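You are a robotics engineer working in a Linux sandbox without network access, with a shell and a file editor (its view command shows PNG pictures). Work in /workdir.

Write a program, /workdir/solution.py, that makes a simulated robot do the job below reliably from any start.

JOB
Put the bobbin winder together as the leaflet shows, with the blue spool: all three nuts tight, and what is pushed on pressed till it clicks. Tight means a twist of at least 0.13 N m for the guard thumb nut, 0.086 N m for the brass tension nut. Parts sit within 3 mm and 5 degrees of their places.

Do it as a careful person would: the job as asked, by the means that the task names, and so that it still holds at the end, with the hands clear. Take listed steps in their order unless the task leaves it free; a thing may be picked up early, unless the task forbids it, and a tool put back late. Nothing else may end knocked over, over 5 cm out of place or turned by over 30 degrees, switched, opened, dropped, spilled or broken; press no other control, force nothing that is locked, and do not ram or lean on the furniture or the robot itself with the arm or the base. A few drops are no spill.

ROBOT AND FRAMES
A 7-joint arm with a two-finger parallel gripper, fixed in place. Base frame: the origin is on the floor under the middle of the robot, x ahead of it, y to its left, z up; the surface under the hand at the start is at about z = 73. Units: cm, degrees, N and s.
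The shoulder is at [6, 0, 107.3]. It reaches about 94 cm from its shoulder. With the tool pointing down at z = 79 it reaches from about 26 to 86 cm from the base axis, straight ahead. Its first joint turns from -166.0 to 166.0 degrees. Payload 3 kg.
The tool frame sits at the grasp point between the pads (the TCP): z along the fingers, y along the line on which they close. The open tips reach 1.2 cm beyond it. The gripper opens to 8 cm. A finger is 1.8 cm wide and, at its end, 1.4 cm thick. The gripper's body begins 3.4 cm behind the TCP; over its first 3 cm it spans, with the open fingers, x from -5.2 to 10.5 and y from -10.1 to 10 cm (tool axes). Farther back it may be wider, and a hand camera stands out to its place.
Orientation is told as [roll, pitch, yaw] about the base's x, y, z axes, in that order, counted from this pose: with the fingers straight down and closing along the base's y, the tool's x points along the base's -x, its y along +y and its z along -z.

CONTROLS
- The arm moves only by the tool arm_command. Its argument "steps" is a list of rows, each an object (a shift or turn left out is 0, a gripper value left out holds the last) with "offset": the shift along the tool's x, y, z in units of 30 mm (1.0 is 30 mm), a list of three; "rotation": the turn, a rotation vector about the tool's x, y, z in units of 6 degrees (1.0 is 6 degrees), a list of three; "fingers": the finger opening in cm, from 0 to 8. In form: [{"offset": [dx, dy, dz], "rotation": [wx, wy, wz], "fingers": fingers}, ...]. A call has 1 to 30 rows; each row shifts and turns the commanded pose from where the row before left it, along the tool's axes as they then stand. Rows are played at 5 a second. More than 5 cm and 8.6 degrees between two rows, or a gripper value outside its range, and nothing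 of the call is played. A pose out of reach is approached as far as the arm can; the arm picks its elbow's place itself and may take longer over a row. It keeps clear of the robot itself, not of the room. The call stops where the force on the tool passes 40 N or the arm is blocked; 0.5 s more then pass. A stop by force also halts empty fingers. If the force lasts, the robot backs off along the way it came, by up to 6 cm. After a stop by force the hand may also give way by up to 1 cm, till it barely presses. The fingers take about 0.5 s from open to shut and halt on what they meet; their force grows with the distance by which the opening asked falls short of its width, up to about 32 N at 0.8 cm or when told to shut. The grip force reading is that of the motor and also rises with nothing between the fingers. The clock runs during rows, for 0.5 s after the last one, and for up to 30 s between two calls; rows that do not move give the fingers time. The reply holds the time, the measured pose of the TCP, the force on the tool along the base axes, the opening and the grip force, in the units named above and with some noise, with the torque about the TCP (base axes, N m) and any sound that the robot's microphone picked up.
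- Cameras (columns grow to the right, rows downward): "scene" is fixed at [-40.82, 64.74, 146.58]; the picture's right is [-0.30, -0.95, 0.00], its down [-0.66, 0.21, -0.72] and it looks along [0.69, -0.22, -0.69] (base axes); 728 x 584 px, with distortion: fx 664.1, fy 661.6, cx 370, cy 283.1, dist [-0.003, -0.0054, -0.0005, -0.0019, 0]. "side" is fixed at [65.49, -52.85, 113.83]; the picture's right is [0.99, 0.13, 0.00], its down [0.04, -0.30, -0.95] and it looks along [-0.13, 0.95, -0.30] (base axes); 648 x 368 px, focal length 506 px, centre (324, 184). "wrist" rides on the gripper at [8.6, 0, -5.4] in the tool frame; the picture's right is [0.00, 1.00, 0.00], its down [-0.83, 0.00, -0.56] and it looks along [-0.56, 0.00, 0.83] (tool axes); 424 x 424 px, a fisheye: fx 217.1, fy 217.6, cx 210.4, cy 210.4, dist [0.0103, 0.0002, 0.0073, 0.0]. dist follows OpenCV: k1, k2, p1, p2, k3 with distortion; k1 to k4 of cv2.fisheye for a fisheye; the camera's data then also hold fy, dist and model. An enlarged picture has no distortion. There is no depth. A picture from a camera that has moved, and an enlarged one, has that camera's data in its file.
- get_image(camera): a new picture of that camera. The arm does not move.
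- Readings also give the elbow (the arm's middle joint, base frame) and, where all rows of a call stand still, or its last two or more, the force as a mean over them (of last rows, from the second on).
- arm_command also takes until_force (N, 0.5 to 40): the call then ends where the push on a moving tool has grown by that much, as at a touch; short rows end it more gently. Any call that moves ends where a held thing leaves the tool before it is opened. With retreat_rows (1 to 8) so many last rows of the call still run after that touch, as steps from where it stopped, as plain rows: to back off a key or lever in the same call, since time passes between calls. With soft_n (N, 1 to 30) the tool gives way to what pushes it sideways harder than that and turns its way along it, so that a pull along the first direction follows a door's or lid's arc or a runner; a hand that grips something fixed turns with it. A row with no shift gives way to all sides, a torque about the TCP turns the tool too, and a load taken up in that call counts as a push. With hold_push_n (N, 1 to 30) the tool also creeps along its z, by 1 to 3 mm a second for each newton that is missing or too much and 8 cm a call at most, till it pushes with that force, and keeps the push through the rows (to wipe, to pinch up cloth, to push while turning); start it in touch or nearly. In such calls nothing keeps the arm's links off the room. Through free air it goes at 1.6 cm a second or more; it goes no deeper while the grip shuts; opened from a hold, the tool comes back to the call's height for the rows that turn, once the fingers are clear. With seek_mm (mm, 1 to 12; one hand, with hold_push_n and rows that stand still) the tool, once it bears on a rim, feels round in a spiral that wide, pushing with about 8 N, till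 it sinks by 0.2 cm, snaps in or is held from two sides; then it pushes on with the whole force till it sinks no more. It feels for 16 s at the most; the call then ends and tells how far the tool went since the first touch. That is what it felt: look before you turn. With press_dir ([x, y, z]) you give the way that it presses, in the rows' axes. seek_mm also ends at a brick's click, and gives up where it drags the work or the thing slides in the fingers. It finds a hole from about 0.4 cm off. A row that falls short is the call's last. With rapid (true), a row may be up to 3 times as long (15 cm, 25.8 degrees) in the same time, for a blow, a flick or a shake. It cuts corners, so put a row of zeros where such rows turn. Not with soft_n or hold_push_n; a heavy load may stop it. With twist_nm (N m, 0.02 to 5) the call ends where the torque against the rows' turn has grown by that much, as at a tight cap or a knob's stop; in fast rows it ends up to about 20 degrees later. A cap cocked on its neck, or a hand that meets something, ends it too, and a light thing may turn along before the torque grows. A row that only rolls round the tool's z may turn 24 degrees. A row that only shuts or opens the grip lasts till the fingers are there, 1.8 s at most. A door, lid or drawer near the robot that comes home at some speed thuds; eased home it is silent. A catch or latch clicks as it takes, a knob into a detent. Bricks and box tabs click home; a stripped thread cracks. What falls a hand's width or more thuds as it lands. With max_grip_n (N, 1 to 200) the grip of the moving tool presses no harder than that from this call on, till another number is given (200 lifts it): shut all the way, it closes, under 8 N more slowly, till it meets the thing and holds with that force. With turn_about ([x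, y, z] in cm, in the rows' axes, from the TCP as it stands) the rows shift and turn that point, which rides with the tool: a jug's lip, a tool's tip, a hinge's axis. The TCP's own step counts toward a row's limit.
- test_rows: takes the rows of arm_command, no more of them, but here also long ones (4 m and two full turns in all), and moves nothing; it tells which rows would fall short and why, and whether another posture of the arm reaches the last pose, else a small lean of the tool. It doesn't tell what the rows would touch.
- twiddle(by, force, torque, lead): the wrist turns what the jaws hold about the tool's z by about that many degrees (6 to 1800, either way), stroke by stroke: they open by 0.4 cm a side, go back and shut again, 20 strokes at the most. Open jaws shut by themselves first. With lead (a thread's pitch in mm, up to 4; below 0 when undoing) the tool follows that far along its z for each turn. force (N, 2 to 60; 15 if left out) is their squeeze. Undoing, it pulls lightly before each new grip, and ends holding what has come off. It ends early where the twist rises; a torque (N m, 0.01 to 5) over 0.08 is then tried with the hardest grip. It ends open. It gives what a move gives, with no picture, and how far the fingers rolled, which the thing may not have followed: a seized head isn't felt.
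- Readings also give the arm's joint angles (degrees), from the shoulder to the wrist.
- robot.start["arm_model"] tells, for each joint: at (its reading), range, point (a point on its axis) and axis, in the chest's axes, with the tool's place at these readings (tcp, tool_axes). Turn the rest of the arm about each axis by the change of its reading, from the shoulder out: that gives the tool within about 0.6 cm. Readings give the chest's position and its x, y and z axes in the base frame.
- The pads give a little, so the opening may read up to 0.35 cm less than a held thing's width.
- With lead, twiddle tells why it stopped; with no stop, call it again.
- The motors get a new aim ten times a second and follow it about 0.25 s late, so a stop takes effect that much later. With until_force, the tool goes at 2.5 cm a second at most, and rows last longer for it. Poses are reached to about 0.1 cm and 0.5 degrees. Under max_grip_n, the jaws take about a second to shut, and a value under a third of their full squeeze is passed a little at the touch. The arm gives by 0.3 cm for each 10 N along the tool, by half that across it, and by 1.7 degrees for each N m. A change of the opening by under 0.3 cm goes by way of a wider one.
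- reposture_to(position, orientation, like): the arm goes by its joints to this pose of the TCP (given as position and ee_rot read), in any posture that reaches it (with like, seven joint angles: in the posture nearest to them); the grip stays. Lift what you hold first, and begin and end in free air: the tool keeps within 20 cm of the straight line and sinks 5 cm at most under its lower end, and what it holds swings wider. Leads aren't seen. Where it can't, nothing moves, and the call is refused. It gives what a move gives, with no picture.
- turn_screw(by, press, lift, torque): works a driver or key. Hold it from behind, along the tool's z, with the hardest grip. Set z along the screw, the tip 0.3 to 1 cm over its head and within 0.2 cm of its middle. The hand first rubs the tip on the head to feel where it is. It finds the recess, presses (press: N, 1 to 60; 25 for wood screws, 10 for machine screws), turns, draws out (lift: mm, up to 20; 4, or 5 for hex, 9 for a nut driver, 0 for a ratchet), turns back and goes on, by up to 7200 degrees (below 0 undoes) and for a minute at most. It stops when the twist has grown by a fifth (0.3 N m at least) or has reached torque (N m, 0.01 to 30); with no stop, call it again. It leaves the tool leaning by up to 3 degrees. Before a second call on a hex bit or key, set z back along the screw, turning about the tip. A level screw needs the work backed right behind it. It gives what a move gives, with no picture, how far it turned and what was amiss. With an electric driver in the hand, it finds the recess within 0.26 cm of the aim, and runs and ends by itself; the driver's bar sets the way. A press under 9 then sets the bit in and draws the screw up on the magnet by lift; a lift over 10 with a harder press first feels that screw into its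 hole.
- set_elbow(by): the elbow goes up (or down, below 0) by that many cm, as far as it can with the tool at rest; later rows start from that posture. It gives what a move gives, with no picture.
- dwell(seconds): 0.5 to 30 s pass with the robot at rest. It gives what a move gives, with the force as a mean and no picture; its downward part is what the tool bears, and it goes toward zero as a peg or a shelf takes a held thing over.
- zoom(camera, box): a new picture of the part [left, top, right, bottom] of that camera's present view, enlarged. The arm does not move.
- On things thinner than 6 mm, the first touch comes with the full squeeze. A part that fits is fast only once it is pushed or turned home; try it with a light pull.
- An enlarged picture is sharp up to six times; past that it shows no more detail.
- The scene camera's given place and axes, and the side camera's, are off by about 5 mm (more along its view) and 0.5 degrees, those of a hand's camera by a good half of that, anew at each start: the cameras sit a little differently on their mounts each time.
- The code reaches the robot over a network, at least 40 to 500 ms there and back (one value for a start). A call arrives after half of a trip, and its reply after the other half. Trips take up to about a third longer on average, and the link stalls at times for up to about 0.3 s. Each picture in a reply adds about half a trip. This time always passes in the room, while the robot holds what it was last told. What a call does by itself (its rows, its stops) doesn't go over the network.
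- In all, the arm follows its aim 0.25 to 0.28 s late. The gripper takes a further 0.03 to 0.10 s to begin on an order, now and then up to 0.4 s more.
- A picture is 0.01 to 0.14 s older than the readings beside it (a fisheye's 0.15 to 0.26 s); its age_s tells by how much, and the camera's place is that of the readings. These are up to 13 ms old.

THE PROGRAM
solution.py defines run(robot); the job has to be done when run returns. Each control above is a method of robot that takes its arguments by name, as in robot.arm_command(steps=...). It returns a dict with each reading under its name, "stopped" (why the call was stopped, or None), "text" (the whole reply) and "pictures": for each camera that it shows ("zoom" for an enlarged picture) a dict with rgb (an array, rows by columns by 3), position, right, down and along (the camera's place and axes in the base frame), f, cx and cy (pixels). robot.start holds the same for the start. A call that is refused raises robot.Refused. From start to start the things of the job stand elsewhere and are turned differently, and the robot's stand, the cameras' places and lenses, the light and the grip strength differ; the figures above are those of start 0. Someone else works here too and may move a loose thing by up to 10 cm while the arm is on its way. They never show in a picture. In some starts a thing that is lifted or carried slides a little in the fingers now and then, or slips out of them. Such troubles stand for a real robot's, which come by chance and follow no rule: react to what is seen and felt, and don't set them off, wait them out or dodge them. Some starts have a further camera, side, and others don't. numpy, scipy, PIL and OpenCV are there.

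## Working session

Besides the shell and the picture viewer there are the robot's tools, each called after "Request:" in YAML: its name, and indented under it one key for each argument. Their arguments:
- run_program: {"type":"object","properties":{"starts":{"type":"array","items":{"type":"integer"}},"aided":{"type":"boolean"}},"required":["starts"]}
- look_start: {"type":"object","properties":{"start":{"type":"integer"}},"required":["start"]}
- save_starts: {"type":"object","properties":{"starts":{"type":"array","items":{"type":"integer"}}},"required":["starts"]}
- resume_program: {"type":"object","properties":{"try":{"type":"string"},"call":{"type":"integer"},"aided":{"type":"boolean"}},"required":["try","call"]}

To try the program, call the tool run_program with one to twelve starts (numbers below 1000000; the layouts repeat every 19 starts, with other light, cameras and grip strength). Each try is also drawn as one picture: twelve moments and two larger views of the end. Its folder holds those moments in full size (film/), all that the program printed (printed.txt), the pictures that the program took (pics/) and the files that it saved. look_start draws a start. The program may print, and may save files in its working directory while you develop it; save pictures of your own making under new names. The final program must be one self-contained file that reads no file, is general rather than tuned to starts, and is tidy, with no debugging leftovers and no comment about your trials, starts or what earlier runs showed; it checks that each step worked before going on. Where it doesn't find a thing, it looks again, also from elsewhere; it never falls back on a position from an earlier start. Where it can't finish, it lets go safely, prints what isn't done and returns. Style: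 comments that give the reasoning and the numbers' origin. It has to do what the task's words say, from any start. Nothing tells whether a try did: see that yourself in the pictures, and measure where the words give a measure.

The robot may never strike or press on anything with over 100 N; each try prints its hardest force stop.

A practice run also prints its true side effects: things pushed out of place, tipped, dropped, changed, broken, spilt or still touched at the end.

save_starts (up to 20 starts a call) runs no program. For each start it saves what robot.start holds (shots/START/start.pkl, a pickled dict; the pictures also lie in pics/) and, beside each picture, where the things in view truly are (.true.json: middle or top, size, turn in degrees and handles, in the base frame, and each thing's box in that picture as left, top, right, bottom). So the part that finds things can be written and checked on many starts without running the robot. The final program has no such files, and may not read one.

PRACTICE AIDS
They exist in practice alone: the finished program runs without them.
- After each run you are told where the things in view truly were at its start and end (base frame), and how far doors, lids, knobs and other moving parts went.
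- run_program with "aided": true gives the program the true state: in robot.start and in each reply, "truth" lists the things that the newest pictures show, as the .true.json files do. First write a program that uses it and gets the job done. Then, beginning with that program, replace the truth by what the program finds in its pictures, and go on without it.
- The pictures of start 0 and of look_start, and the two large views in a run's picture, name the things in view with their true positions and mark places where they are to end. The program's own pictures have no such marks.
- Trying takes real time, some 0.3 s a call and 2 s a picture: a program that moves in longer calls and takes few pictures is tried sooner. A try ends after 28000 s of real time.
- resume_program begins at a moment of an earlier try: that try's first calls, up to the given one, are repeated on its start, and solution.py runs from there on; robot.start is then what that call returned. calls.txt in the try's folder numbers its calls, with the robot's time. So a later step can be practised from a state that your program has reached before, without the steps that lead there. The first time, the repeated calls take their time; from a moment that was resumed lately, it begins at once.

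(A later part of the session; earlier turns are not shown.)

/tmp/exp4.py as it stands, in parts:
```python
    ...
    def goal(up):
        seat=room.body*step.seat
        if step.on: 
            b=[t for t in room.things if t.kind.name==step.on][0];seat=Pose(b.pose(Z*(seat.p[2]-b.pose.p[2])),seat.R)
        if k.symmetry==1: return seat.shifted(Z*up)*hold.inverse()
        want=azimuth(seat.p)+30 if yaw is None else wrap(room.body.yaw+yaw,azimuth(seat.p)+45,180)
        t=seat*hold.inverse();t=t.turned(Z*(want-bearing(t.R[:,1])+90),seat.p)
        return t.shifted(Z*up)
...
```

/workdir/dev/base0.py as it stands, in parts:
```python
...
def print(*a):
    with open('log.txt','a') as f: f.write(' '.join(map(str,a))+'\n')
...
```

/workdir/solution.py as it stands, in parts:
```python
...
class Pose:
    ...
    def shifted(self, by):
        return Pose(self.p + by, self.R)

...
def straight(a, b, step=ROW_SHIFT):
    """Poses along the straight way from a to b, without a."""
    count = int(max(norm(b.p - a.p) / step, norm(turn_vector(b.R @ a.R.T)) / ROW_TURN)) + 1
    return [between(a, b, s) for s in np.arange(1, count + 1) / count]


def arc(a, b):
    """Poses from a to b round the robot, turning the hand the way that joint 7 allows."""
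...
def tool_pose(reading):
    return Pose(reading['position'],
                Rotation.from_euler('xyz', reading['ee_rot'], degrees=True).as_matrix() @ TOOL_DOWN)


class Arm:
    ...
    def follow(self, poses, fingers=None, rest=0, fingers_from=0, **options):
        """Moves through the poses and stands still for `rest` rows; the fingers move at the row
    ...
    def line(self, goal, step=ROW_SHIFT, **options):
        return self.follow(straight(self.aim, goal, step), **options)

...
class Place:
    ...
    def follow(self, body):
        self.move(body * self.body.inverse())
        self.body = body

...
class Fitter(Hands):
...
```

```bash
cd /workdir && awk '/^STEP 5/{p=1} /^STEP 6/{p=0} p' runs/025_start108/log.txt | grep -v " test " | cut -c1-210 | sed -n 38,125p; 
```

```text
   #393 t=766 mv {'steps': 1} f=2.80 [53.34, 18.17, 85.56] [-0.2, 29.5, 160.6] F [-0.3, -0.3, 0.5] gap 2.83 0.1 
   #394 t=770 mv {'steps': 8, 'until_force': 6.0}  [53.33, 18.12, 80.03] [0.1, 29.5, 160.5] F [0.1, -0.5, 0.7] gap 2.83 0.1 ['mean force: [-0.16, 0.04, -0.19]']
   #395 look pick [53.52 18.1  74.53] 3.41
MEASURE guide post [55.79 17.3  74.58] tilt 90.7 yaw -109.6 moved [-0.01  0.   -0.  ] 0.73
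   #396 t=771 mv {'steps': 1} f=2.80 [53.34, 18.13, 80.04] [0.2, 28.7, 160.5] F [0.9, 0.2, 0.1] gap 2.83 0.1 
   #397 t=773 mv {'steps': 3, 'until_force': 6.0}  [53.28, 18.24, 77.01] [0.2, 28.7, 160.5] F [0.2, -1.1, -0.1] gap 2.83 0.1 
   #398 t=775 mv {'steps': 4, 'until_force': 6.0}  [53.3, 18.24, 75.58] [0.2, 28.7, 160.5] F [-0.5, -1.2, -0.8] gap 2.83 0.1 
   #399 t=776 mv {'steps': 2} f=0.00 [53.28, 18.23, 75.61] [-0.3, 28.7, 160.2] F [-0.2, 0.0, 1.3] gap 1.04 36.8 ['mean force: [-0.5, 0.04, 0.66]']
GRIP guide post 1.04 1.2 36.8 miss [-0.    0.06  0.04] [-0.02 -0.01  0.03]
   #400 t=778 mv {'steps': 4, 'until_force': 15.0}  [53.31, 18.16, 78.58] [-0.4, 28.7, 160.2] F [-0.7, -0.1, 0.1] gap 1.04 36.6 
   #402 t=784 mv {'steps': 29}  [37.43, 45.11, 85.44] [0.2, -61.8, 101.4] F [0.5, 0.6, -0.8] gap 1.04 37.1 ['mean force: [0.15, 0.16, -0.46]']
   #403 look body [37.23 46.05 77.35] 9.0
BODY [ 0.    0.01 -0.  ] 0.1 0.75 637
   #404 t=788 mv {'steps': 6, 'until_force': 6.0}  [37.37, 44.95, 82.8] [0.2, -61.9, 101.5] F [-0.7, -0.4, -0.1] gap 1.04 37.1 ['mean force: [0.09, 0.01, -0.3]']
   #405 look guide [37.24 46.06 78.1 ] 2.5
GUIDE [ 0.06 -0.23  0.  ] 0.5 82
   #406 look hold [37.16 45.96 82.57] 3.01
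HOLD guide post [-0.04 -0.05  0.05] [ 0.12  0.3  -0.22] 0.7
   #407 t=790 mv {'steps': 1}  [37.47, 44.83, 82.73] [0.0, -62.3, 106.2] F [-0.3, 1.1, 0.1] gap 1.04 37.2 
   #408 t=791 mv {'steps': 3, 'until_force': 6.0}  [37.64, 44.79, 82.26] [0.0, -62.3, 106.0] F [-0.6, 0.7, 0.3] gap 1.04 37.0 ['mean force: [-0.14, -0.27, -0.35]']
   #409 t=792 mv {'steps': 3, 'until_force': 6.0}  [37.55, 44.79, 81.58] [0.0, -62.2, 106.1] F [0.1, -0.5, 0.4] gap 1.04 36.6 ['mean force: [-0.06, 0.38, 0.05]']
MISS [ 0.02 -0.    0.03]
   #410 t=795 mv {'steps': 12, 'until_force': 3.0, 'soft_n': 2.0}  [37.57, 44.84, 80.66] [0.5, -61.9, 105.6] F [-0.2, 0.8, -0.2] gap 1.04 36.8 ["stopped in row 12: the force on the tool changed by as much as wa
SLIDE 0.66
   #411 t=797 mv {'steps': 2} f=2.04 [37.56, 44.84, 80.66] [0.5, -61.9, 105.7] F [0.0, 0.1, -0.6] gap 2.04 0.0 ['mean force: [0.42, 0.27, -0.02]']
   #412 t=799 mv {'steps': 3, 'until_force': 6.0}  [37.57, 44.83, 84.74] [0.5, -61.9, 105.6] F [0.4, -0.6, 0.7] gap 2.04 0.0 
MOVE guide post [37.29 45.83 77.45] tilt 0.0 yaw -168.5 r 55.5 (1.25, 3.5) (False, np.int64(180), 25, 0, 0, 0) None
   #518 t=824 mv {'steps': 17} f=2.80 [37.3, 45.69, 90.21] [0.0, -25.0, 90.1] F [0.1, 0.8, 0.6] gap 2.83 0.0 ['mean force: [0.01, -0.07, 0.01]']
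   #519 look pick [37.29 45.83 79.87] 3.41
MEASURE guide post [37.27 45.74 77.3 ] tilt 0.0 yaw -179.7 moved [-0.02 -0.09 -0.15] 0.46
   #520 t=825 mv {'steps': 1} f=2.80 [37.3, 45.69, 90.21] [0.0, -25.0, 90.1] F [-0.4, 0.2, -0.3] gap 2.83 0.1 
   #521 t=829 mv {'steps': 8, 'until_force': 6.0}  [37.28, 45.62, 84.58] [0.0, -25.0, 90.1] F [0.0, -0.4, 0.6] gap 2.83 0.0 ['mean force: [0.05, 0.03, 0.01]']
   #522 look pick [37.27 45.74 79.72] 3.41
MEASURE guide post [37.27 45.76 77.3 ] tilt 0.0 yaw -177.4 moved [-0.    0.02 -0.  ] 0.42
RECOGNISE 0.43 [37.28 46.77 77.23] tilt 0.5 yaw 48.2
   #523 t=832 mv {'steps': 1} f=2.80 [37.24, 46.76, 84.54] [0.1, -24.9, 90.0] F [0.0, 0.2, 0.6] gap 2.83 0.0 
   #524 t=834 mv {'steps': 3, 'until_force': 6.0}  [37.22, 46.74, 81.71] [0.1, -24.7, 89.7] F [-0.7, 0.1, 0.8] gap 2.83 0.2 
   #525 t=836 mv {'steps': 4, 'until_force': 6.0}  [37.35, 46.71, 80.27] [0.1, -24.7, 89.7] F [0.0, -0.7, 0.6] gap 2.83 0.0 
   #526 t=837 mv {'steps': 2} f=0.00 [37.22, 46.68, 80.24] [0.3, -24.2, 89.7] F [-3.1, 0.1, 0.4] gap 1.12 37.1 ['mean force: [-2.07, -0.27, 0.29]', 'heard: snap']
GRIP guide post 1.12 1.2 37.1 miss [0.07 0.01 0.05] [-0.13 -0.03 -0.03]
   #527 t=839 mv {'steps': 4, 'until_force': 15.0}  [37.33, 46.62, 83.19] [0.2, -24.2, 89.7] F [-0.5, 0.8, 0.2] gap 1.12 37.2 ['heard: pop']
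THREAD the guide post cannot be brought to its place as it is held
THREAD the guide post cannot be brought to its place as it is held
THREAD the guide post cannot be brought to its place as it is held
STUCK the guide post cannot be brought to its place as it is held
   #534 t=841 mv {'steps': 3}  [37.32, 46.63, 83.17] [0.3, -24.2, 89.6] F [-0.6, 0.2, 0.3] gap 1.12 36.9 ['mean force: [0.13, -0.01, -0.36]']
   #543 t=846 mv {'steps': 17}  [53.55, 39.73, 79.19] [0.3, -24.3, 70.5] F [-0.2, 0.0, -0.3] gap 1.12 36.1 ['mean force: [0.35, 0.38, -0.74]']
   #544 t=847 mv {'steps': 1}  [53.55, 39.73, 79.2] [0.3, -24.3, 70.5] F [0.4, -0.2, -0.6] gap 1.12 36.9 
   #545 t=849 mv {'steps': 6, 'until_force': 2.5}  [53.53, 39.7, 76.52] [0.3, -24.3, 70.5] F [1.0, 0.2, 0.0] gap 1.12 37.1 
   #546 t=852 mv {'steps': 15, 'until_force': 2.5}  [53.52, 39.78, 75.96] [0.3, -24.3, 70.5] F [-0.4, -0.4, 0.2] gap 1.12 37.1 ["stopped in row 10: the force on the tool changed by as much as was asked; the com
   #547 t=853 mv {'steps': 2} f=2.12 [53.52, 39.78, 75.95] [0.3, -24.3, 70.5] F [-0.1, -0.3, 0.0] gap 2.13 0.1 ['mean force: [-0.05, -0.17, 0.09]']
   #548 t=855 mv {'steps': 3, 'until_force': 6.0}  [53.46, 39.75, 80.01] [0.3, -24.3, 70.5] F [-1.2, 0.5, -0.3] gap 2.13 0.0 
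   #549 t=857 mv {'steps': 16} f=8.00 [52.34, 40.25, 82.98] [0.6, -23.2, 69.5] F [-0.2, 0.0, -0.4] gap 7.99 0.1 ['out of reach, approached as far as the arm can: row 5 (row 5: joint 6, 7 at its end (1 is at the
STUCK the hand did not arrive (None)
   #550 t=858 mv {'steps': 3}  [52.34, 40.25, 82.98] [0.6, -23.2, 69.5] F [0.4, -0.3, 0.1] gap 7.99 0.0 ['mean force: [-0.14, 0.0, -0.07]']
   #551 t=860 mv {'steps': 16} f=8.00 [51.44, 40.58, 83.4] [0.5, -22.8, 69.0] F [0.1, -0.7, -0.2] gap 7.99 0.1 ['out of reach, approached as far as the arm can: row 5 (row 5: joint 6, 7 at its end (1 is at the 
STUCK the hand did not arrive (None)
   #552 t=861 mv {'steps': 3}  [51.4, 40.56, 83.37] [0.5, -22.7, 69.0] F [0.0, -0.9, 0.4] gap 7.99 0.1 ['mean force: [0.21, -0.14, 0.14]']
   #553 t=863 mv {'steps': 16} f=8.00 [50.87, 40.75, 83.49] [0.5, -22.2, 68.6] F [0.6, 0.4, -0.1] gap 7.99 0.0 ['out of reach, approached as far as the arm can: row 5 (row 5: joint 6, 7 at its end (1 is at the 
STUCK the hand did not arrive (None)
   #554 t=864 mv {'steps': 3}  [50.9, 40.72, 83.49] [0.5, -22.2, 68.6] F [0.4, -0.1, -0.2] gap 7.99 0.1 ['mean force: [-0.05, -0.03, -0.11]']
   #555 t=866 mv {'steps': 16} f=8.00 [50.5, 40.8, 83.61] [0.5, -22.2, 68.6] F [-0.1, 0.0, -0.5] gap 7.99 0.0 ['out of reach, approached as far as the arm can: row 5 (row 5: joint 6, 7 at its end (1 is at the s
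STUCK the hand did not arrive (None)
   #556 t=867 mv {'steps': 3}  [50.49, 40.79, 83.68] [0.5, -22.2, 68.6] F [0.0, -0.1, 0.1] gap 7.99 0.0 ['mean force: [0.13, 0.15, -0.15]']
   #557 t=869 mv {'steps': 15} f=8.00 [50.12, 40.89, 83.8] [1.0, -22.2, 67.8] F [-0.3, -0.3, 0.5] gap 7.99 0.1 ['out of reach, approached as far as the arm can: row 5 (row 5: joint 6, 7 at its end (1 is at the 
STUCK the hand did not arrive (None)
   #558 t=870 mv {'steps': 3}  [50.11, 40.89, 83.79] [1.0, -22.2, 67.9] F [-0.2, -0.3, 0.2] gap 7.99 0.0 ['mean force: [-0.3, 0.11, 0.15]']
   #559 t=872 mv {'steps': 15} f=8.00 [49.7, 41.02, 83.9] [0.9, -21.7, 67.4] F [-0.8, -0.3, 0.5] gap 7.99 0.1 ['out of reach, approached as far as the arm can: row 5 (row 5: joint 6, 7 at its end (1 is at the s
STUCK the hand did not arrive (None)
   #560 t=873 mv {'steps': 3}  [49.71, 40.99, 83.88] [0.9, -21.7, 67.4] F [0.3, 0.5, -1.0] gap 7.99 0.1 ['mean force: [0.11, 0.19, -0.02]']
   #561 t=875 mv {'steps': 15} f=8.00 [49.27, 41.11, 84.03] [0.9, -21.7, 67.4] F [-0.3, 0.3, -0.6] gap 7.99 0.0 ['out of reach, approached as far as the arm can: row 5 (row 5: joint 6, 7 at its end (1 is at the
STUCK the hand did not arrive (None)
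   #562 t=876 mv {'steps': 3}  [49.29, 41.11, 84.03] [0.9, -21.7, 67.4] F [-0.6, -0.1, 0.1] gap 7.99 0.0 ['mean force: [-0.28, -0.09, 0.09]']
   #563 t=878 mv {'steps': 15} f=8.00 [48.98, 41.16, 84.15] [0.9, -21.7, 67.4] F [-0.2, 0.5, 0.7] gap 7.99 0.1 ['out of reach, approached as far as the arm can: row 5 (row 5: joint 6, 7 at its end (1 is at the 
STUCK the hand did not arrive (None)
   #564 t=879 mv {'steps': 3}  [48.98, 41.16, 84.14] [0.9, -21.7, 67.4] F [0.4, 0.2, 0.7] gap 7.99 0.1 ['mean force: [-0.13, -0.02, 0.02]']
   #565 t=880 mv {'steps': 15} f=8.00 [48.56, 41.19, 84.32] [0.9, -21.2, 66.9] F [-0.5, -0.3, 0.0] gap 7.99 0.0 ['out of reach, approached as far as the arm can: row 5 (row 5: joint 6, 7 at its end (1 is at the
STUCK the hand did not arrive (None)
   #566 t=882 mv {'steps': 3}  [48.56, 41.19, 84.3] [0.8, -21.2, 66.9] F [0.2, -0.3, 0.4] gap 7.99 0.0 ['mean force: [-0.05, -0.19, 0.13]']
   #567 t=883 mv {'steps': 15} f=8.00 [48.25, 41.27, 84.42] [0.8, -21.2, 66.9] F [-0.3, 0.7, 0.6] gap 7.99 0.2 ['out of reach, approached as far as the arm can: row 5 (row 5: joint 6, 7 at its end (1 is at the 
STUCK the hand did not arrive (None)
   #568 t=884 mv {'steps': 3}  [48.25, 41.26, 84.41] [0.8, -21.2, 66.9] F [0.1, -1.3, 0.5] gap 7.99 0.0 ['mean force: [-0.08, 0.21, -0.13]']
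   #569 t=886 mv {'steps': 15} f=8.00 [47.89, 41.35, 84.49] [0.8, -21.2, 66.4] F [0.0, 0.1, 0.3] gap 7.99 0.0 ['out of reach, approached as far as the arm can: row 5 (row 5: joint 6, 7 at its end (1 is at the s
STUCK the hand did not arrive (None)
   #570 t=887 mv {'steps': 3}  [47.88, 41.35, 84.49] [0.8, -21.2, 66.4] F [0.1, 0.8, 0.2] gap 7.99 0.0 ['mean force: [-0.08, 0.06, -0.2]']
   #571 t=889 mv {'steps': 15} f=8.00 [47.58, 41.44, 84.58] [0.8, -21.2, 66.4] F [0.5, 0.3, 0.5] gap 7.99 0.0 ['out of reach, approached as far as the arm can: row 5 (row 5: joint 6, 7 at its end (1 is at the s
STUCK the hand did not arrive (None)
   #572 t=890 mv {'steps': 3}  [47.59, 41.44, 84.59] [0.8, -21.2, 66.4] F [-0.5, 0.6, 0.4] gap 7.99 0.0 ['mean force: [-0.02, -0.01, 0.02]']
```

```bash
cd /workdir && ls runs/025_start108 | head -40; sed -n '400,415p' runs/025_start108/calls.txt | cut -c1-250; grep -m3 "out of reach" runs/025_start108/log.txt | cut -c1-700; sed -n 1,42p src/e_arm.py; python3 -c "
import pickle;s=pickle.load(open('runs/025_start108/start.pkl','rb'));print(s.keys());print(s['arm_model']);print(s['joint angles'] if 'joint angles' in s else '')"; grep -c "out of reach" runs/02[345]*/log.txt | grep -v ":0"
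```

```text
calls.txt
film
film.png
lens.pkl
log.txt
pics
printed.txt
room0.pkl
room1.pkl
room10.pkl
room11.pkl
room12.pkl
room13.pkl
room14.pkl
room2.pkl
room3.pkl
room4.pkl
room5.pkl
room6.pkl
room7.pkl
room8.pkl
room9.pkl
solution.py
start.pkl
v
400 777.8 s arm_command
401 778.0 s test_rows
402 784.5 s arm_command
403 785.8 s set_elbow
404 785.9 s zoom
405 788.5 s arm_command
406 788.6 s zoom
407 788.8 s zoom
408 789.8 s arm_command
409 791.1 s arm_command
410 792.3 s arm_command
411 795.3 s arm_command
412 796.6 s arm_command
413 798.8 s arm_command
414 799.2 s test_rows
415 799.4 s test_rows
   #549 t=857 mv {'steps': 16} f=8.00 [52.34, 40.25, 82.98] [0.6, -23.2, 69.5] F [-0.2, 0.0, -0.4] gap 7.99 0.1 ['out of reach, approached as far as the arm can: row 5 (row 5: joint 6, 7 at its end (1 is at the shoulder); short by 2.9 cm and 4.0 degrees)']
   #551 t=860 mv {'steps': 16} f=8.00 [51.44, 40.58, 83.4] [0.5, -22.8, 69.0] F [0.1, -0.7, -0.2] gap 7.99 0.1 ['out of reach, approached as far as the arm can: row 5 (row 5: joint 6, 7 at its end (1 is at the shoulder); short by 3.0 cm and 5.0 degrees)']
   #553 t=863 mv {'steps': 16} f=8.00 [50.87, 40.75, 83.49] [0.5, -22.2, 68.6] F [0.6, 0.4, -0.1] gap 7.99 0.0 ['out of reach, approached as far as the arm can: row 5 (row 5: joint 6, 7 at its end (1 is at the shoulder); short by 3.3 cm and 5.0 degrees)']
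# ----------------------------------------------------------------------------------------------
# Moving the arm.
# ----------------------------------------------------------------------------------------------

ROW_SHIFT, ROW_TURN = 4.5, 8.0      # a little under the 5 cm and 8.6 degrees that a row may have
ROWS_A_CALL = 30
# Joint 7 ends at -209 and 119 degrees and reads about azimuth - yaw, so the hand's yaw counted
# from the arm's direction (its twist) can run from -119 to 209. Near the ends the arm swings its elbow aside.
TWIST_RANGE = (-105.0, 195.0)


class Stuck(Exception):
    """An attempt didn't work; the message says why."""


class NoRoom(Stuck):
    """The hand can't go where it was meant to, and hasn't moved."""


class Missing(Stuck):
    """A part has been sought everywhere in vain, so there is no point in another attempt."""


def hand_pose(p, yaw, lean=0.0):
    """The tool pointing down at a yaw; `lean` swings the fingers away from the camera's side."""
    return Pose(p, turn(Z * yaw) @ TOOL_DOWN @ turn(-Y * lean))


def posture(tool):
    """The arm's stretch from shoulder to wrist and the hand's twist at a pose, with the elbow up.
    The lengths are those in robot.start['arm_model']: upper arm 32.7, forearm 39.3 with its axis 12 degrees off,
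    then 8.8 out to joint 7's axis and 20.7 along it to the TCP."""
    hub = tool.p - 20.7 * tool.axis - SHOULDER
    forearm, side = unit(hub), unit(cross(Z, hub))
    for _ in range(3):
        out = unit(forearm - (forearm @ tool.axis) * tool.axis)
        wrist = hub - 8.8 * out
        stretch = norm(wrist)
        droop = np.degrees(np.arccos(np.clip((stretch ** 2 + 39.3 ** 2 - 32.7 ** 2) / (2 * stretch * 39.3), -1, 1)))
        forearm = turn((droop + 12.1) * side) @ wrist / stretch
    return stretch, wrap(bearing(-out @ tool.R), np.mean(TWIST_RANGE))

dict_keys(['stopped', 'text', 't', 'position', 'ee_rot', 'ft_force', 'wrist_torque', 'finger_gap', 'grip_force', 'joint angles', 'elbow', 'chest position', 'chest axes', 'arm_model', 'pictures'])
{'at': [33.96, -14.29, 0.57, 145.08, 0.18, 49.22, 34.4], 'range': [[-164.0, 164.0], [-99.0, 99.0], [-164.0, 164.0], [6.0, 174.0], [-164.0, 164.0], [-33.0, 179.0], [-209.0, 119.0]], 'point': [[6.0, 0.0, 0.0], [6.0, 0.0, 0.0], [-0.47, -4.36, 30.62], [6.11, 0.18, 32.66], [34.54, 19.66, 13.82], [34.54, 19.66, 13.82], [41.8, 24.63, 3.12]], 'axis': [[0.0, 0.0, 1.0], [-0.5586, 0.8294, 0.0], [-0.2048, -0.1379, 0.969], [-0.5665, 0.824, -0.0024], [0.6248, 0.4276, -0.6533], [-0.5648, 0.8252, 0.0], [-0.0002, -0.0002, -1.0]], 'slides': [False, False, False, False, False, False, False], 'tcp': [41.8, 24.63, -6.88], 'tool_axes': [[-1.0, 0.0001, 0.0002], [0.0001, 1.0, -0.0002], [-0.0002, -0.0002, -1.0]]}
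[34.0, -14.3, 0.6, 145.1, 0.2, 49.2, 34.4]
runs/023_start23/log.txt:1
runs/023_start35/log.txt:5
runs/025_start108/log.txt:112
```

```bash
cd /workdir && grep -B3 -A2 "out of reach" runs/023_start23/log.txt runs/023_start35/log.txt | grep -v " test " | cut -c1-330 | head -30; cat > /tmp/exp.py <<'E'

def run(robot):
    f = Fitter(robot); arm = f.arm
    def P(p, rpy): return tool_pose(dict(position=p, ee_rot=rpy))
    def show(tag):
        r = arm.reading; print(tag, r['position'], r['ee_rot'], r['joint angles'], r['elbow'], [l for l in r['text'].split('\n') if 'reach' in l])
    def go(goal, z):
        up, over = arm.aim.shifted(Z * max(0, z - arm.aim.p[2])), goal.shifted(Z * max(0, z - goal.p[2]))
        for part in (straight(arm.aim, up), *np.array_split(np.array(arc(up, over)), 4), straight(over, goal)):
            arm.follow(list(part), rest=1); show('   ')
    go(P([53.31, 18.16, 78.58], [-0.4, 28.7, 160.2]), 90); show('pick')
    go(P([37.43, 45.11, 85.44], [0.2, -61.8, 101.4]), 85.5); show('there')
    arm.reading = robot.set_elbow(by=20); arm.aim = arm.tool; show('elbow')
    arm.line(P([37.57, 44.83, 84.74], [0.5, -61.9, 105.6])); show('b')
    go(P([37.3, 45.69, 90.21], [0.0, -25.0, 90.1]), 90); show('c')
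    go(P([37.3, 45.69, 90.21], [0.0, 0.0, 90.1]), 90); show('d')
E
cat src/*.py dev/hooks.py /tmp/exp.py > solution.py
```

```text
runs/023_start23/log.txt-GRIP guide post 1.06 1.2 22.4 miss [ 0.01 -0.    0.04] [-0.01  0.01 -0.01]
runs/023_start23/log.txt-   #423 t=864 mv {'steps': 4, 'until_force': 15.0}  [69.21, 15.08, 78.45] [0.0, -28.2, 3.6] F [0.3, 0.3, 0.1] gap 1.06 23.1 
runs/023_start23/log.txt:   #425 t=870 mv {'steps': 28} f=2.56 [51.97, 32.42, 87.75] [-43.3, 32.0, 131.9] F [-0.1, 0.3, -1.1] gap 2.57 0.1 ['out of reach, approached as far as the arm can: row 25 (row 25: joint 6 at its end (1 is at the shoulder); short by 1.2 cm and 7.0 degrees)']
runs/023_start23/log.txt-   #426 t=872 mv {'steps': 3} f=0.00 [51.99, 32.4, 87.76] [-43.3, 32.0, 131.8] F [0.3, 0.1, -0.3] gap 0.0 18.1 ['mean force: [-0.1, -0.06, -0.07]']
runs/023_start23/log.txt-NOTE injected drop guide post [49.92 33.76 87.56] body frame [ 5.67 -2.64 10.3 ] gap 0.0
--
runs/023_start35/log.txt-GUIDE [ 0.06  0.11 -0.  ] 0.2 132
runs/023_start35/log.txt-   #2302 look hold [29.98 44.6  82.54] 3.02
runs/023_start35/log.txt-HOLD guide post [ 0.01 -0.11 -0.05] [ 0.95  0.21 -1.26] 0.57
runs/023_start35/log.txt:   #2303 t=4027 mv {'steps': 1}  [29.4, 43.82, 82.68] [0.5, -52.9, 53.9] F [0.7, 0.0, 0.8] gap 1.07 20.5 ['out of reach, approached as far as the arm can: row 1 (row 1: joint 5 at its end (1 is at the shoulder); short by 0.1 cm and 5.0 degrees)', 'stops so far: 1, the hardest at 40 N']
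runs/023_start35/log.txt-   #2304 t=4028 mv {'steps': 3, 'until_force': 6.0}  [29.41, 43.77, 82.42] [0.2, -52.9, 55.2] F [0.0, 0.8, 0.5] gap 1.07 21.1 ['mean force: [-0.33, 0.29, 0.3]', 'stops so far: 1, the hardest at 40 N']
runs/023_start35/log.txt:   #2305 t=4029 mv {'steps': 3, 'until_force': 6.0}  [29.42, 43.77, 82.43] [0.2, -52.9, 55.2] F [0.2, 0.2, -0.8] gap 1.07 21.3 ['out of reach, approached as far as the arm can: row 1 (row 1: joint 5, 7 at its end (1 is at the shoulder); short by 0.7 cm and 2.0 degrees)', 'stops so far: 1, the hardest at 
runs/023_start35/log.txt-MISS [ 0.03 -0.05  0.92]
runs/023_start35/log.txt:   #2306 t=4031 mv {'steps': 21, 'until_force': 3.0, 'soft_n': 2.0}  [29.38, 43.86, 81.91] [0.2, -53.0, 55.3] F [-0.7, 0.9, 0.0] gap 1.07 20.7 ['out of reach, approached as far as the arm can: row 7 (row 7: joint 5, 7 at its end (1 is at the shoulder); short by 0.0 cm and 0.0 degrees)', 'stops so far: 1,
runs/023_start35/log.txt-SLIDE 1.95
runs/023_start35/log.txt:   #2307 t=4032 mv {'steps': 8, 'hold_push_n': 4.0, 'press_dir': [0.7986, -0.0021, 0.6018], 'soft_n': 2.0}  [29.41, 43.95, 81.75] [0.2, -52.9, 55.2] F [-0.5, 0.2, -0.5] gap 1.07 21.2 ['mean force: [0.44, 0.02, -0.36]', 'out of reach, approached as far as the arm can: row 3 (row 3: joint 5, 7 at its end (
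runs/023_start35/log.txt-PUSH 4.0 1.79
runs/023_start35/log.txt:   #2308 t=4045 mv {'steps': 2, 'hold_push_n': 4.0, 'press_dir': [0.7976, -0.0021, 0.6032], 'seek_mm': 3.0}  [29.39, 44.0, 81.64] [0.2, -52.9, 55.2] F [1.1, 0.2, 0.1] gap 1.07 21.1 ['mean force: [-0.02, 0.03, -0.23]', 'out of reach, approached as far as the arm can: row 2 (row 2: joint 5, 7 at its end (1
runs/023_start35/log.txt-PUSH 4.0 1.68
runs/023_start35/log.txt-   #2309 t=4046 mv {'steps': 3, 'until_force': 15.0}  [29.41, 44.08, 83.55] [0.2, -53.0, 55.3] F [-0.6, -0.1, -0.6] gap 1.07 21.0 ['stops so far: 1, the hardest at 40 N']
```

Request:
run_program:
  starts: [108]
  aided: true

```text
start 108: the program crashed; ended at 31 s after 24 calls; force stops 0; side effects: none; picture: runs/026_start108/film.png
truly, at the start (base frame, cm): bobbin winder body middle [39.2, 50.1, 77.1], turned -34.0 degrees; drive wheel middle [64.4, 15.4, 75.7], turned -72.0 degrees; wheel guard middle [52.3, 29.7, 74.7], turned -146.0 degrees; tension disc middle [14.4, 53.2, 74.8], turned -45.0 degrees; tension disc middle [10.1, 57.5, 74.8], turned -45.0 degrees; tension spring middle [35.0, 76.3, 73.7], turned 85.0 degrees; felt pad middle [14.0, 67.0, 74.8], turned -45.0 degrees; tall blue spool middle [1.6, 70.3, 76.4], turned 15.0 degrees; motor pulley middle [58.8, 23.3, 74.4], turned -121.0 degrees; guard thumb nut middle [78.5, 33.7, 73.6], turned 27.0 degrees; guard thumb nut middle [22.3, 46.2, 73.6], turned -88.0 degrees; empty bobbin middle [29.8, 34.1, 73.5], turned -61.0 degrees; speed knob middle [57.1, 9.8, 74.7], turned 121.0 degrees; thread guide post middle [54.0, 15.5, 74.4], turned -109.0 degrees; brass tension nut middle [-2.4, 74.6, 73.6], turned 2.0 degrees; spool pin middle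 [20.4, 60.7, 78.6], turned -45.0 degrees
truly, at the end (base frame, cm): bobbin winder body middle [39.2, 50.1, 77.1], turned -34.0 degrees; drive wheel middle [64.4, 15.4, 75.7], turned -72.0 degrees; wheel guard middle [52.3, 29.7, 74.7], turned -146.0 degrees; tension disc middle [14.4, 53.2, 74.8], turned -45.0 degrees; tension disc middle [10.1, 57.5, 74.8], turned -45.0 degrees; tension spring middle [35.0, 76.3, 73.7], turned 85.0 degrees; felt pad middle [14.0, 67.0, 74.8], turned -45.0 degrees; tall blue spool middle [1.6, 70.3, 76.4], turned 15.0 degrees; motor pulley middle [58.8, 23.3, 74.4], turned -121.0 degrees; guard thumb nut middle [78.5, 33.7, 73.6], turned 27.0 degrees; guard thumb nut middle [22.3, 46.2, 73.6], turned -88.0 degrees; empty bobbin middle [29.8, 34.1, 73.5], turned -61.0 degrees; speed knob middle [57.1, 9.8, 74.7], turned 121.0 degrees; thread guide post middle [54.0, 15.5, 74.4], turned -109.0 degrees; brass tension nut middle [-2.4, 74.6, 73.6], turned 2.0 degrees; spool pin middle [20.4, 60.7, 78.6], turned -45.0 degrees
36.0, 115.6, -120.5, -29.0, 53.2] [31.83, 5.02, 126.66] []
    [37.48, 45.36, 90.06] [2.8, -37.0, 94.4] [20.4, 31.8, 19.4, 112.1, -129.0, -29.6, 76.8] [26.94, 10.65, 129.7] []
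    [37.33, 45.49, 90.15] [1.8, -31.0, 92.2] [32.9, 29.5, 9.1, 108.9, -136.3, -30.9, 91.5] [24.24, 13.5, 130.85] []
    [37.26, 45.72, 90.15] [0.0, -25.0, 90.1] [45.9, 29.2, -1.4, 105.1, -144.7, -32.6, 106.8] [21.84, 16.1, 130.96] []
    [37.29, 45.75, 90.18] [-0.1, -25.0, 90.1] [46.0, 29.2, -1.5, 105.0, -144.8, -32.6, 106.9] [21.84, 16.1, 130.96] []
c [37.29, 45.75, 90.18] [-0.1, -25.0, 90.1] [46.0, 29.2, -1.5, 105.0, -144.8, -32.6, 106.9] [21.84, 16.1, 130.96] []
    [37.29, 45.75, 90.18] [-0.1, -25.0, 90.1] [46.0, 29.2, -1.5, 105.0, -144.8, -32.6, 106.9] [21.84, 16.1, 130.96] []
    [37.24, 45.65, 90.11] [-0.3, -23.0, 90.3] [41.4, 30.0, 6.6, 102.5, -157.1, -32.7, 118.6] [22.55, 15.84, 130.66] ['out of reach, approached as far as the arm can: row 1 (row 1: joint 6, 7 at its end (1 is at the shoulder); short by 0.1 cm and 4.0 degrees)']
    [37.2, 45.54, 90.03] [-0.4, -22.9, 90.3] [41.3, 29.9, 6.6, 102.7, -157.0, -32.5, 118.4] [22.55, 15.84, 130.66] ['out of reach, approached as far as the arm can: row 1 (row 1: joint 6, 7 at its end (1 is at the shoulder); short by 0.2 cm and 8.0 degrees)']
Traceback (most recent call last):
  File "solution.py", line 2610, in run
    go(P([37.3, 45.69, 90.21], [0.0, 0.0, 90.1]), 90); show('d')
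    ~~^^^^^^^^^^^^^^^^^^^^^^^^^^^^^^^^^^^^^^^^^^^^^^^
  File "solution.py", line 2604, in go
    arm.follow(list(part), rest=1); show('   ')
    ~~~~~~~~~~^^^^^^^^^^^^^^^^^^^^
  File "solution.py", line 842, in follow
    if self.command(rows, **options):
       ~~~~~~~~~~~~^^^^^^^^^^^^^^^^^
  File "solution.py", line 2560, in call
    stopped = call0(self, rows, **a); r = self.reading; a = dict(steps=rows, **a); control = 'mv'
  File "solution.py", line 827, in command
    self.reading = self.robot.arm_command(steps=rows, **options)
                   ~~~~~~~~~~~~~~~~~~~~~~^^^^^^^^^^^^^^^^^^^^^^^
Refused: row 1 steps farther than a row can; nothing moved
```

```bash
cd /workdir && head -22 runs/026_start108/printed.txt | cut -c1-170
```

```text
    [41.8, 24.63, 100.39] [0.0, 0.0, 0.0] [34.0, -14.3, 0.6, 145.1, 0.2, 49.2, 34.4] [6.4, 0.27, 139.88] []
    [45.12, 23.27, 97.4] [-6.7, -4.7, 46.2] [35.1, -10.0, -3.4, 147.6, -10.0, 36.7, -6.5] [8.61, 0.98, 139.98] []
    [47.86, 21.73, 95.02] [-14.7, 1.5, 83.7] [34.1, -5.5, -6.0, 148.4, -22.3, 27.4, -37.0] [10.83, 2.09, 139.74] []
    [50.72, 20.06, 92.45] [-15.2, 16.3, 120.1] [31.1, 0.5, -7.8, 146.8, -42.9, 20.4, -60.0] [13.95, 3.45, 138.86] []
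    [53.28, 18.14, 89.96] [-0.2, 28.9, 160.4] [29.0, 6.8, -9.8, 142.7, -66.4, 18.0, -78.9] [17.18, 4.58, 137.89] []
    [53.31, 18.11, 78.52] [-0.2, 28.5, 160.2] [33.3, 26.5, -15.3, 132.8, -93.8, 11.2, -47.7] [24.86, 10.0, 131.79] []
pick [53.31, 18.11, 78.52] [-0.2, 28.5, 160.2] [33.3, 26.5, -15.3, 132.8, -93.8, 11.2, -47.7] [24.86, 10.0, 131.79] []
    [53.29, 18.17, 85.48] [-0.3, 28.4, 160.1] [31.7, 14.4, -13.4, 139.7, -76.0, 14.5, -68.1] [20.23, 6.6, 136.02] []
    [51.15, 25.52, 85.57] [-23.6, 14.1, 142.4] [30.6, 19.3, -11.8, 132.6, -102.3, -5.3, -21.4] [22.64, 7.52, 134.48] []
    [47.63, 32.55, 85.54] [-33.4, -11.0, 134.4] [-17.2, 33.7, 42.1, 125.7, -132.9, -3.3, 17.1] [29.18, -1.28, 130.56] []
    [42.95, 39.18, 85.6] [-29.8, -38.8, 126.9] [-26.2, 55.1, 54.4, 123.4, -131.1, -5.4, 22.8] [34.4, -6.63, 121.49] []
    [37.38, 45.13, 85.58] [0.4, -61.6, 101.0] [-18.5, 67.6, 51.4, 118.4, -120.2, -17.7, 28.4] [37.63, -3.81, 114.66] []
    [37.5, 45.11, 85.46] [0.0, -61.8, 101.6] [-18.2, 67.7, 51.0, 117.9, -120.4, -18.3, 28.2] [37.36, -4.05, 114.26] []
there [37.5, 45.11, 85.46] [0.0, -61.8, 101.6] [-18.2, 67.7, 51.0, 117.9, -120.4, -18.3, 28.2] [37.36, -4.05, 114.26] []
elbow [37.39, 45.16, 85.45] [0.1, -61.9, 101.6] [-6.1, 56.1, 37.5, 122.9, -93.0, -31.4, 8.9] [36.27, 2.01, 119.62] ['out of reach, approached as far as the arm can: row 1
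b [37.58, 44.8, 84.71] [-0.1, -61.9, 106.1] [-5.3, 58.9, 37.2, 115.6, -108.4, -32.6, 21.7] [36.8, 2.09, 118.0] []
    [37.6, 44.8, 90.04] [-0.1, -61.8, 106.1] [-11.0, 54.8, 45.5, 115.9, -119.2, -30.3, 36.0] [35.82, 0.19, 120.83] []
    [37.56, 45.1, 90.01] [3.6, -49.1, 98.7] [0.8, 41.4, 36.0, 115.6, -120.5, -29.0, 53.2] [31.83, 5.02, 126.66] []
    [37.48, 45.36, 90.06] [2.8, -37.0, 94.4] [20.4, 31.8, 19.4, 112.1, -129.0, -29.6, 76.8] [26.94, 10.65, 129.7] []
    [37.33, 45.49, 90.15] [1.8, -31.0, 92.2] [32.9, 29.5, 9.1, 108.9, -136.3, -30.9, 91.5] [24.24, 13.5, 130.85] []
    [37.26, 45.72, 90.15] [0.0, -25.0, 90.1] [45.9, 29.2, -1.4, 105.1, -144.7, -32.6, 106.8] [21.84, 16.1, 130.96] []
    [37.29, 45.75, 90.18] [-0.1, -25.0, 90.1] [46.0, 29.2, -1.5, 105.0, -144.8, -32.6, 106.9] [21.84, 16.1, 130.96] []
```

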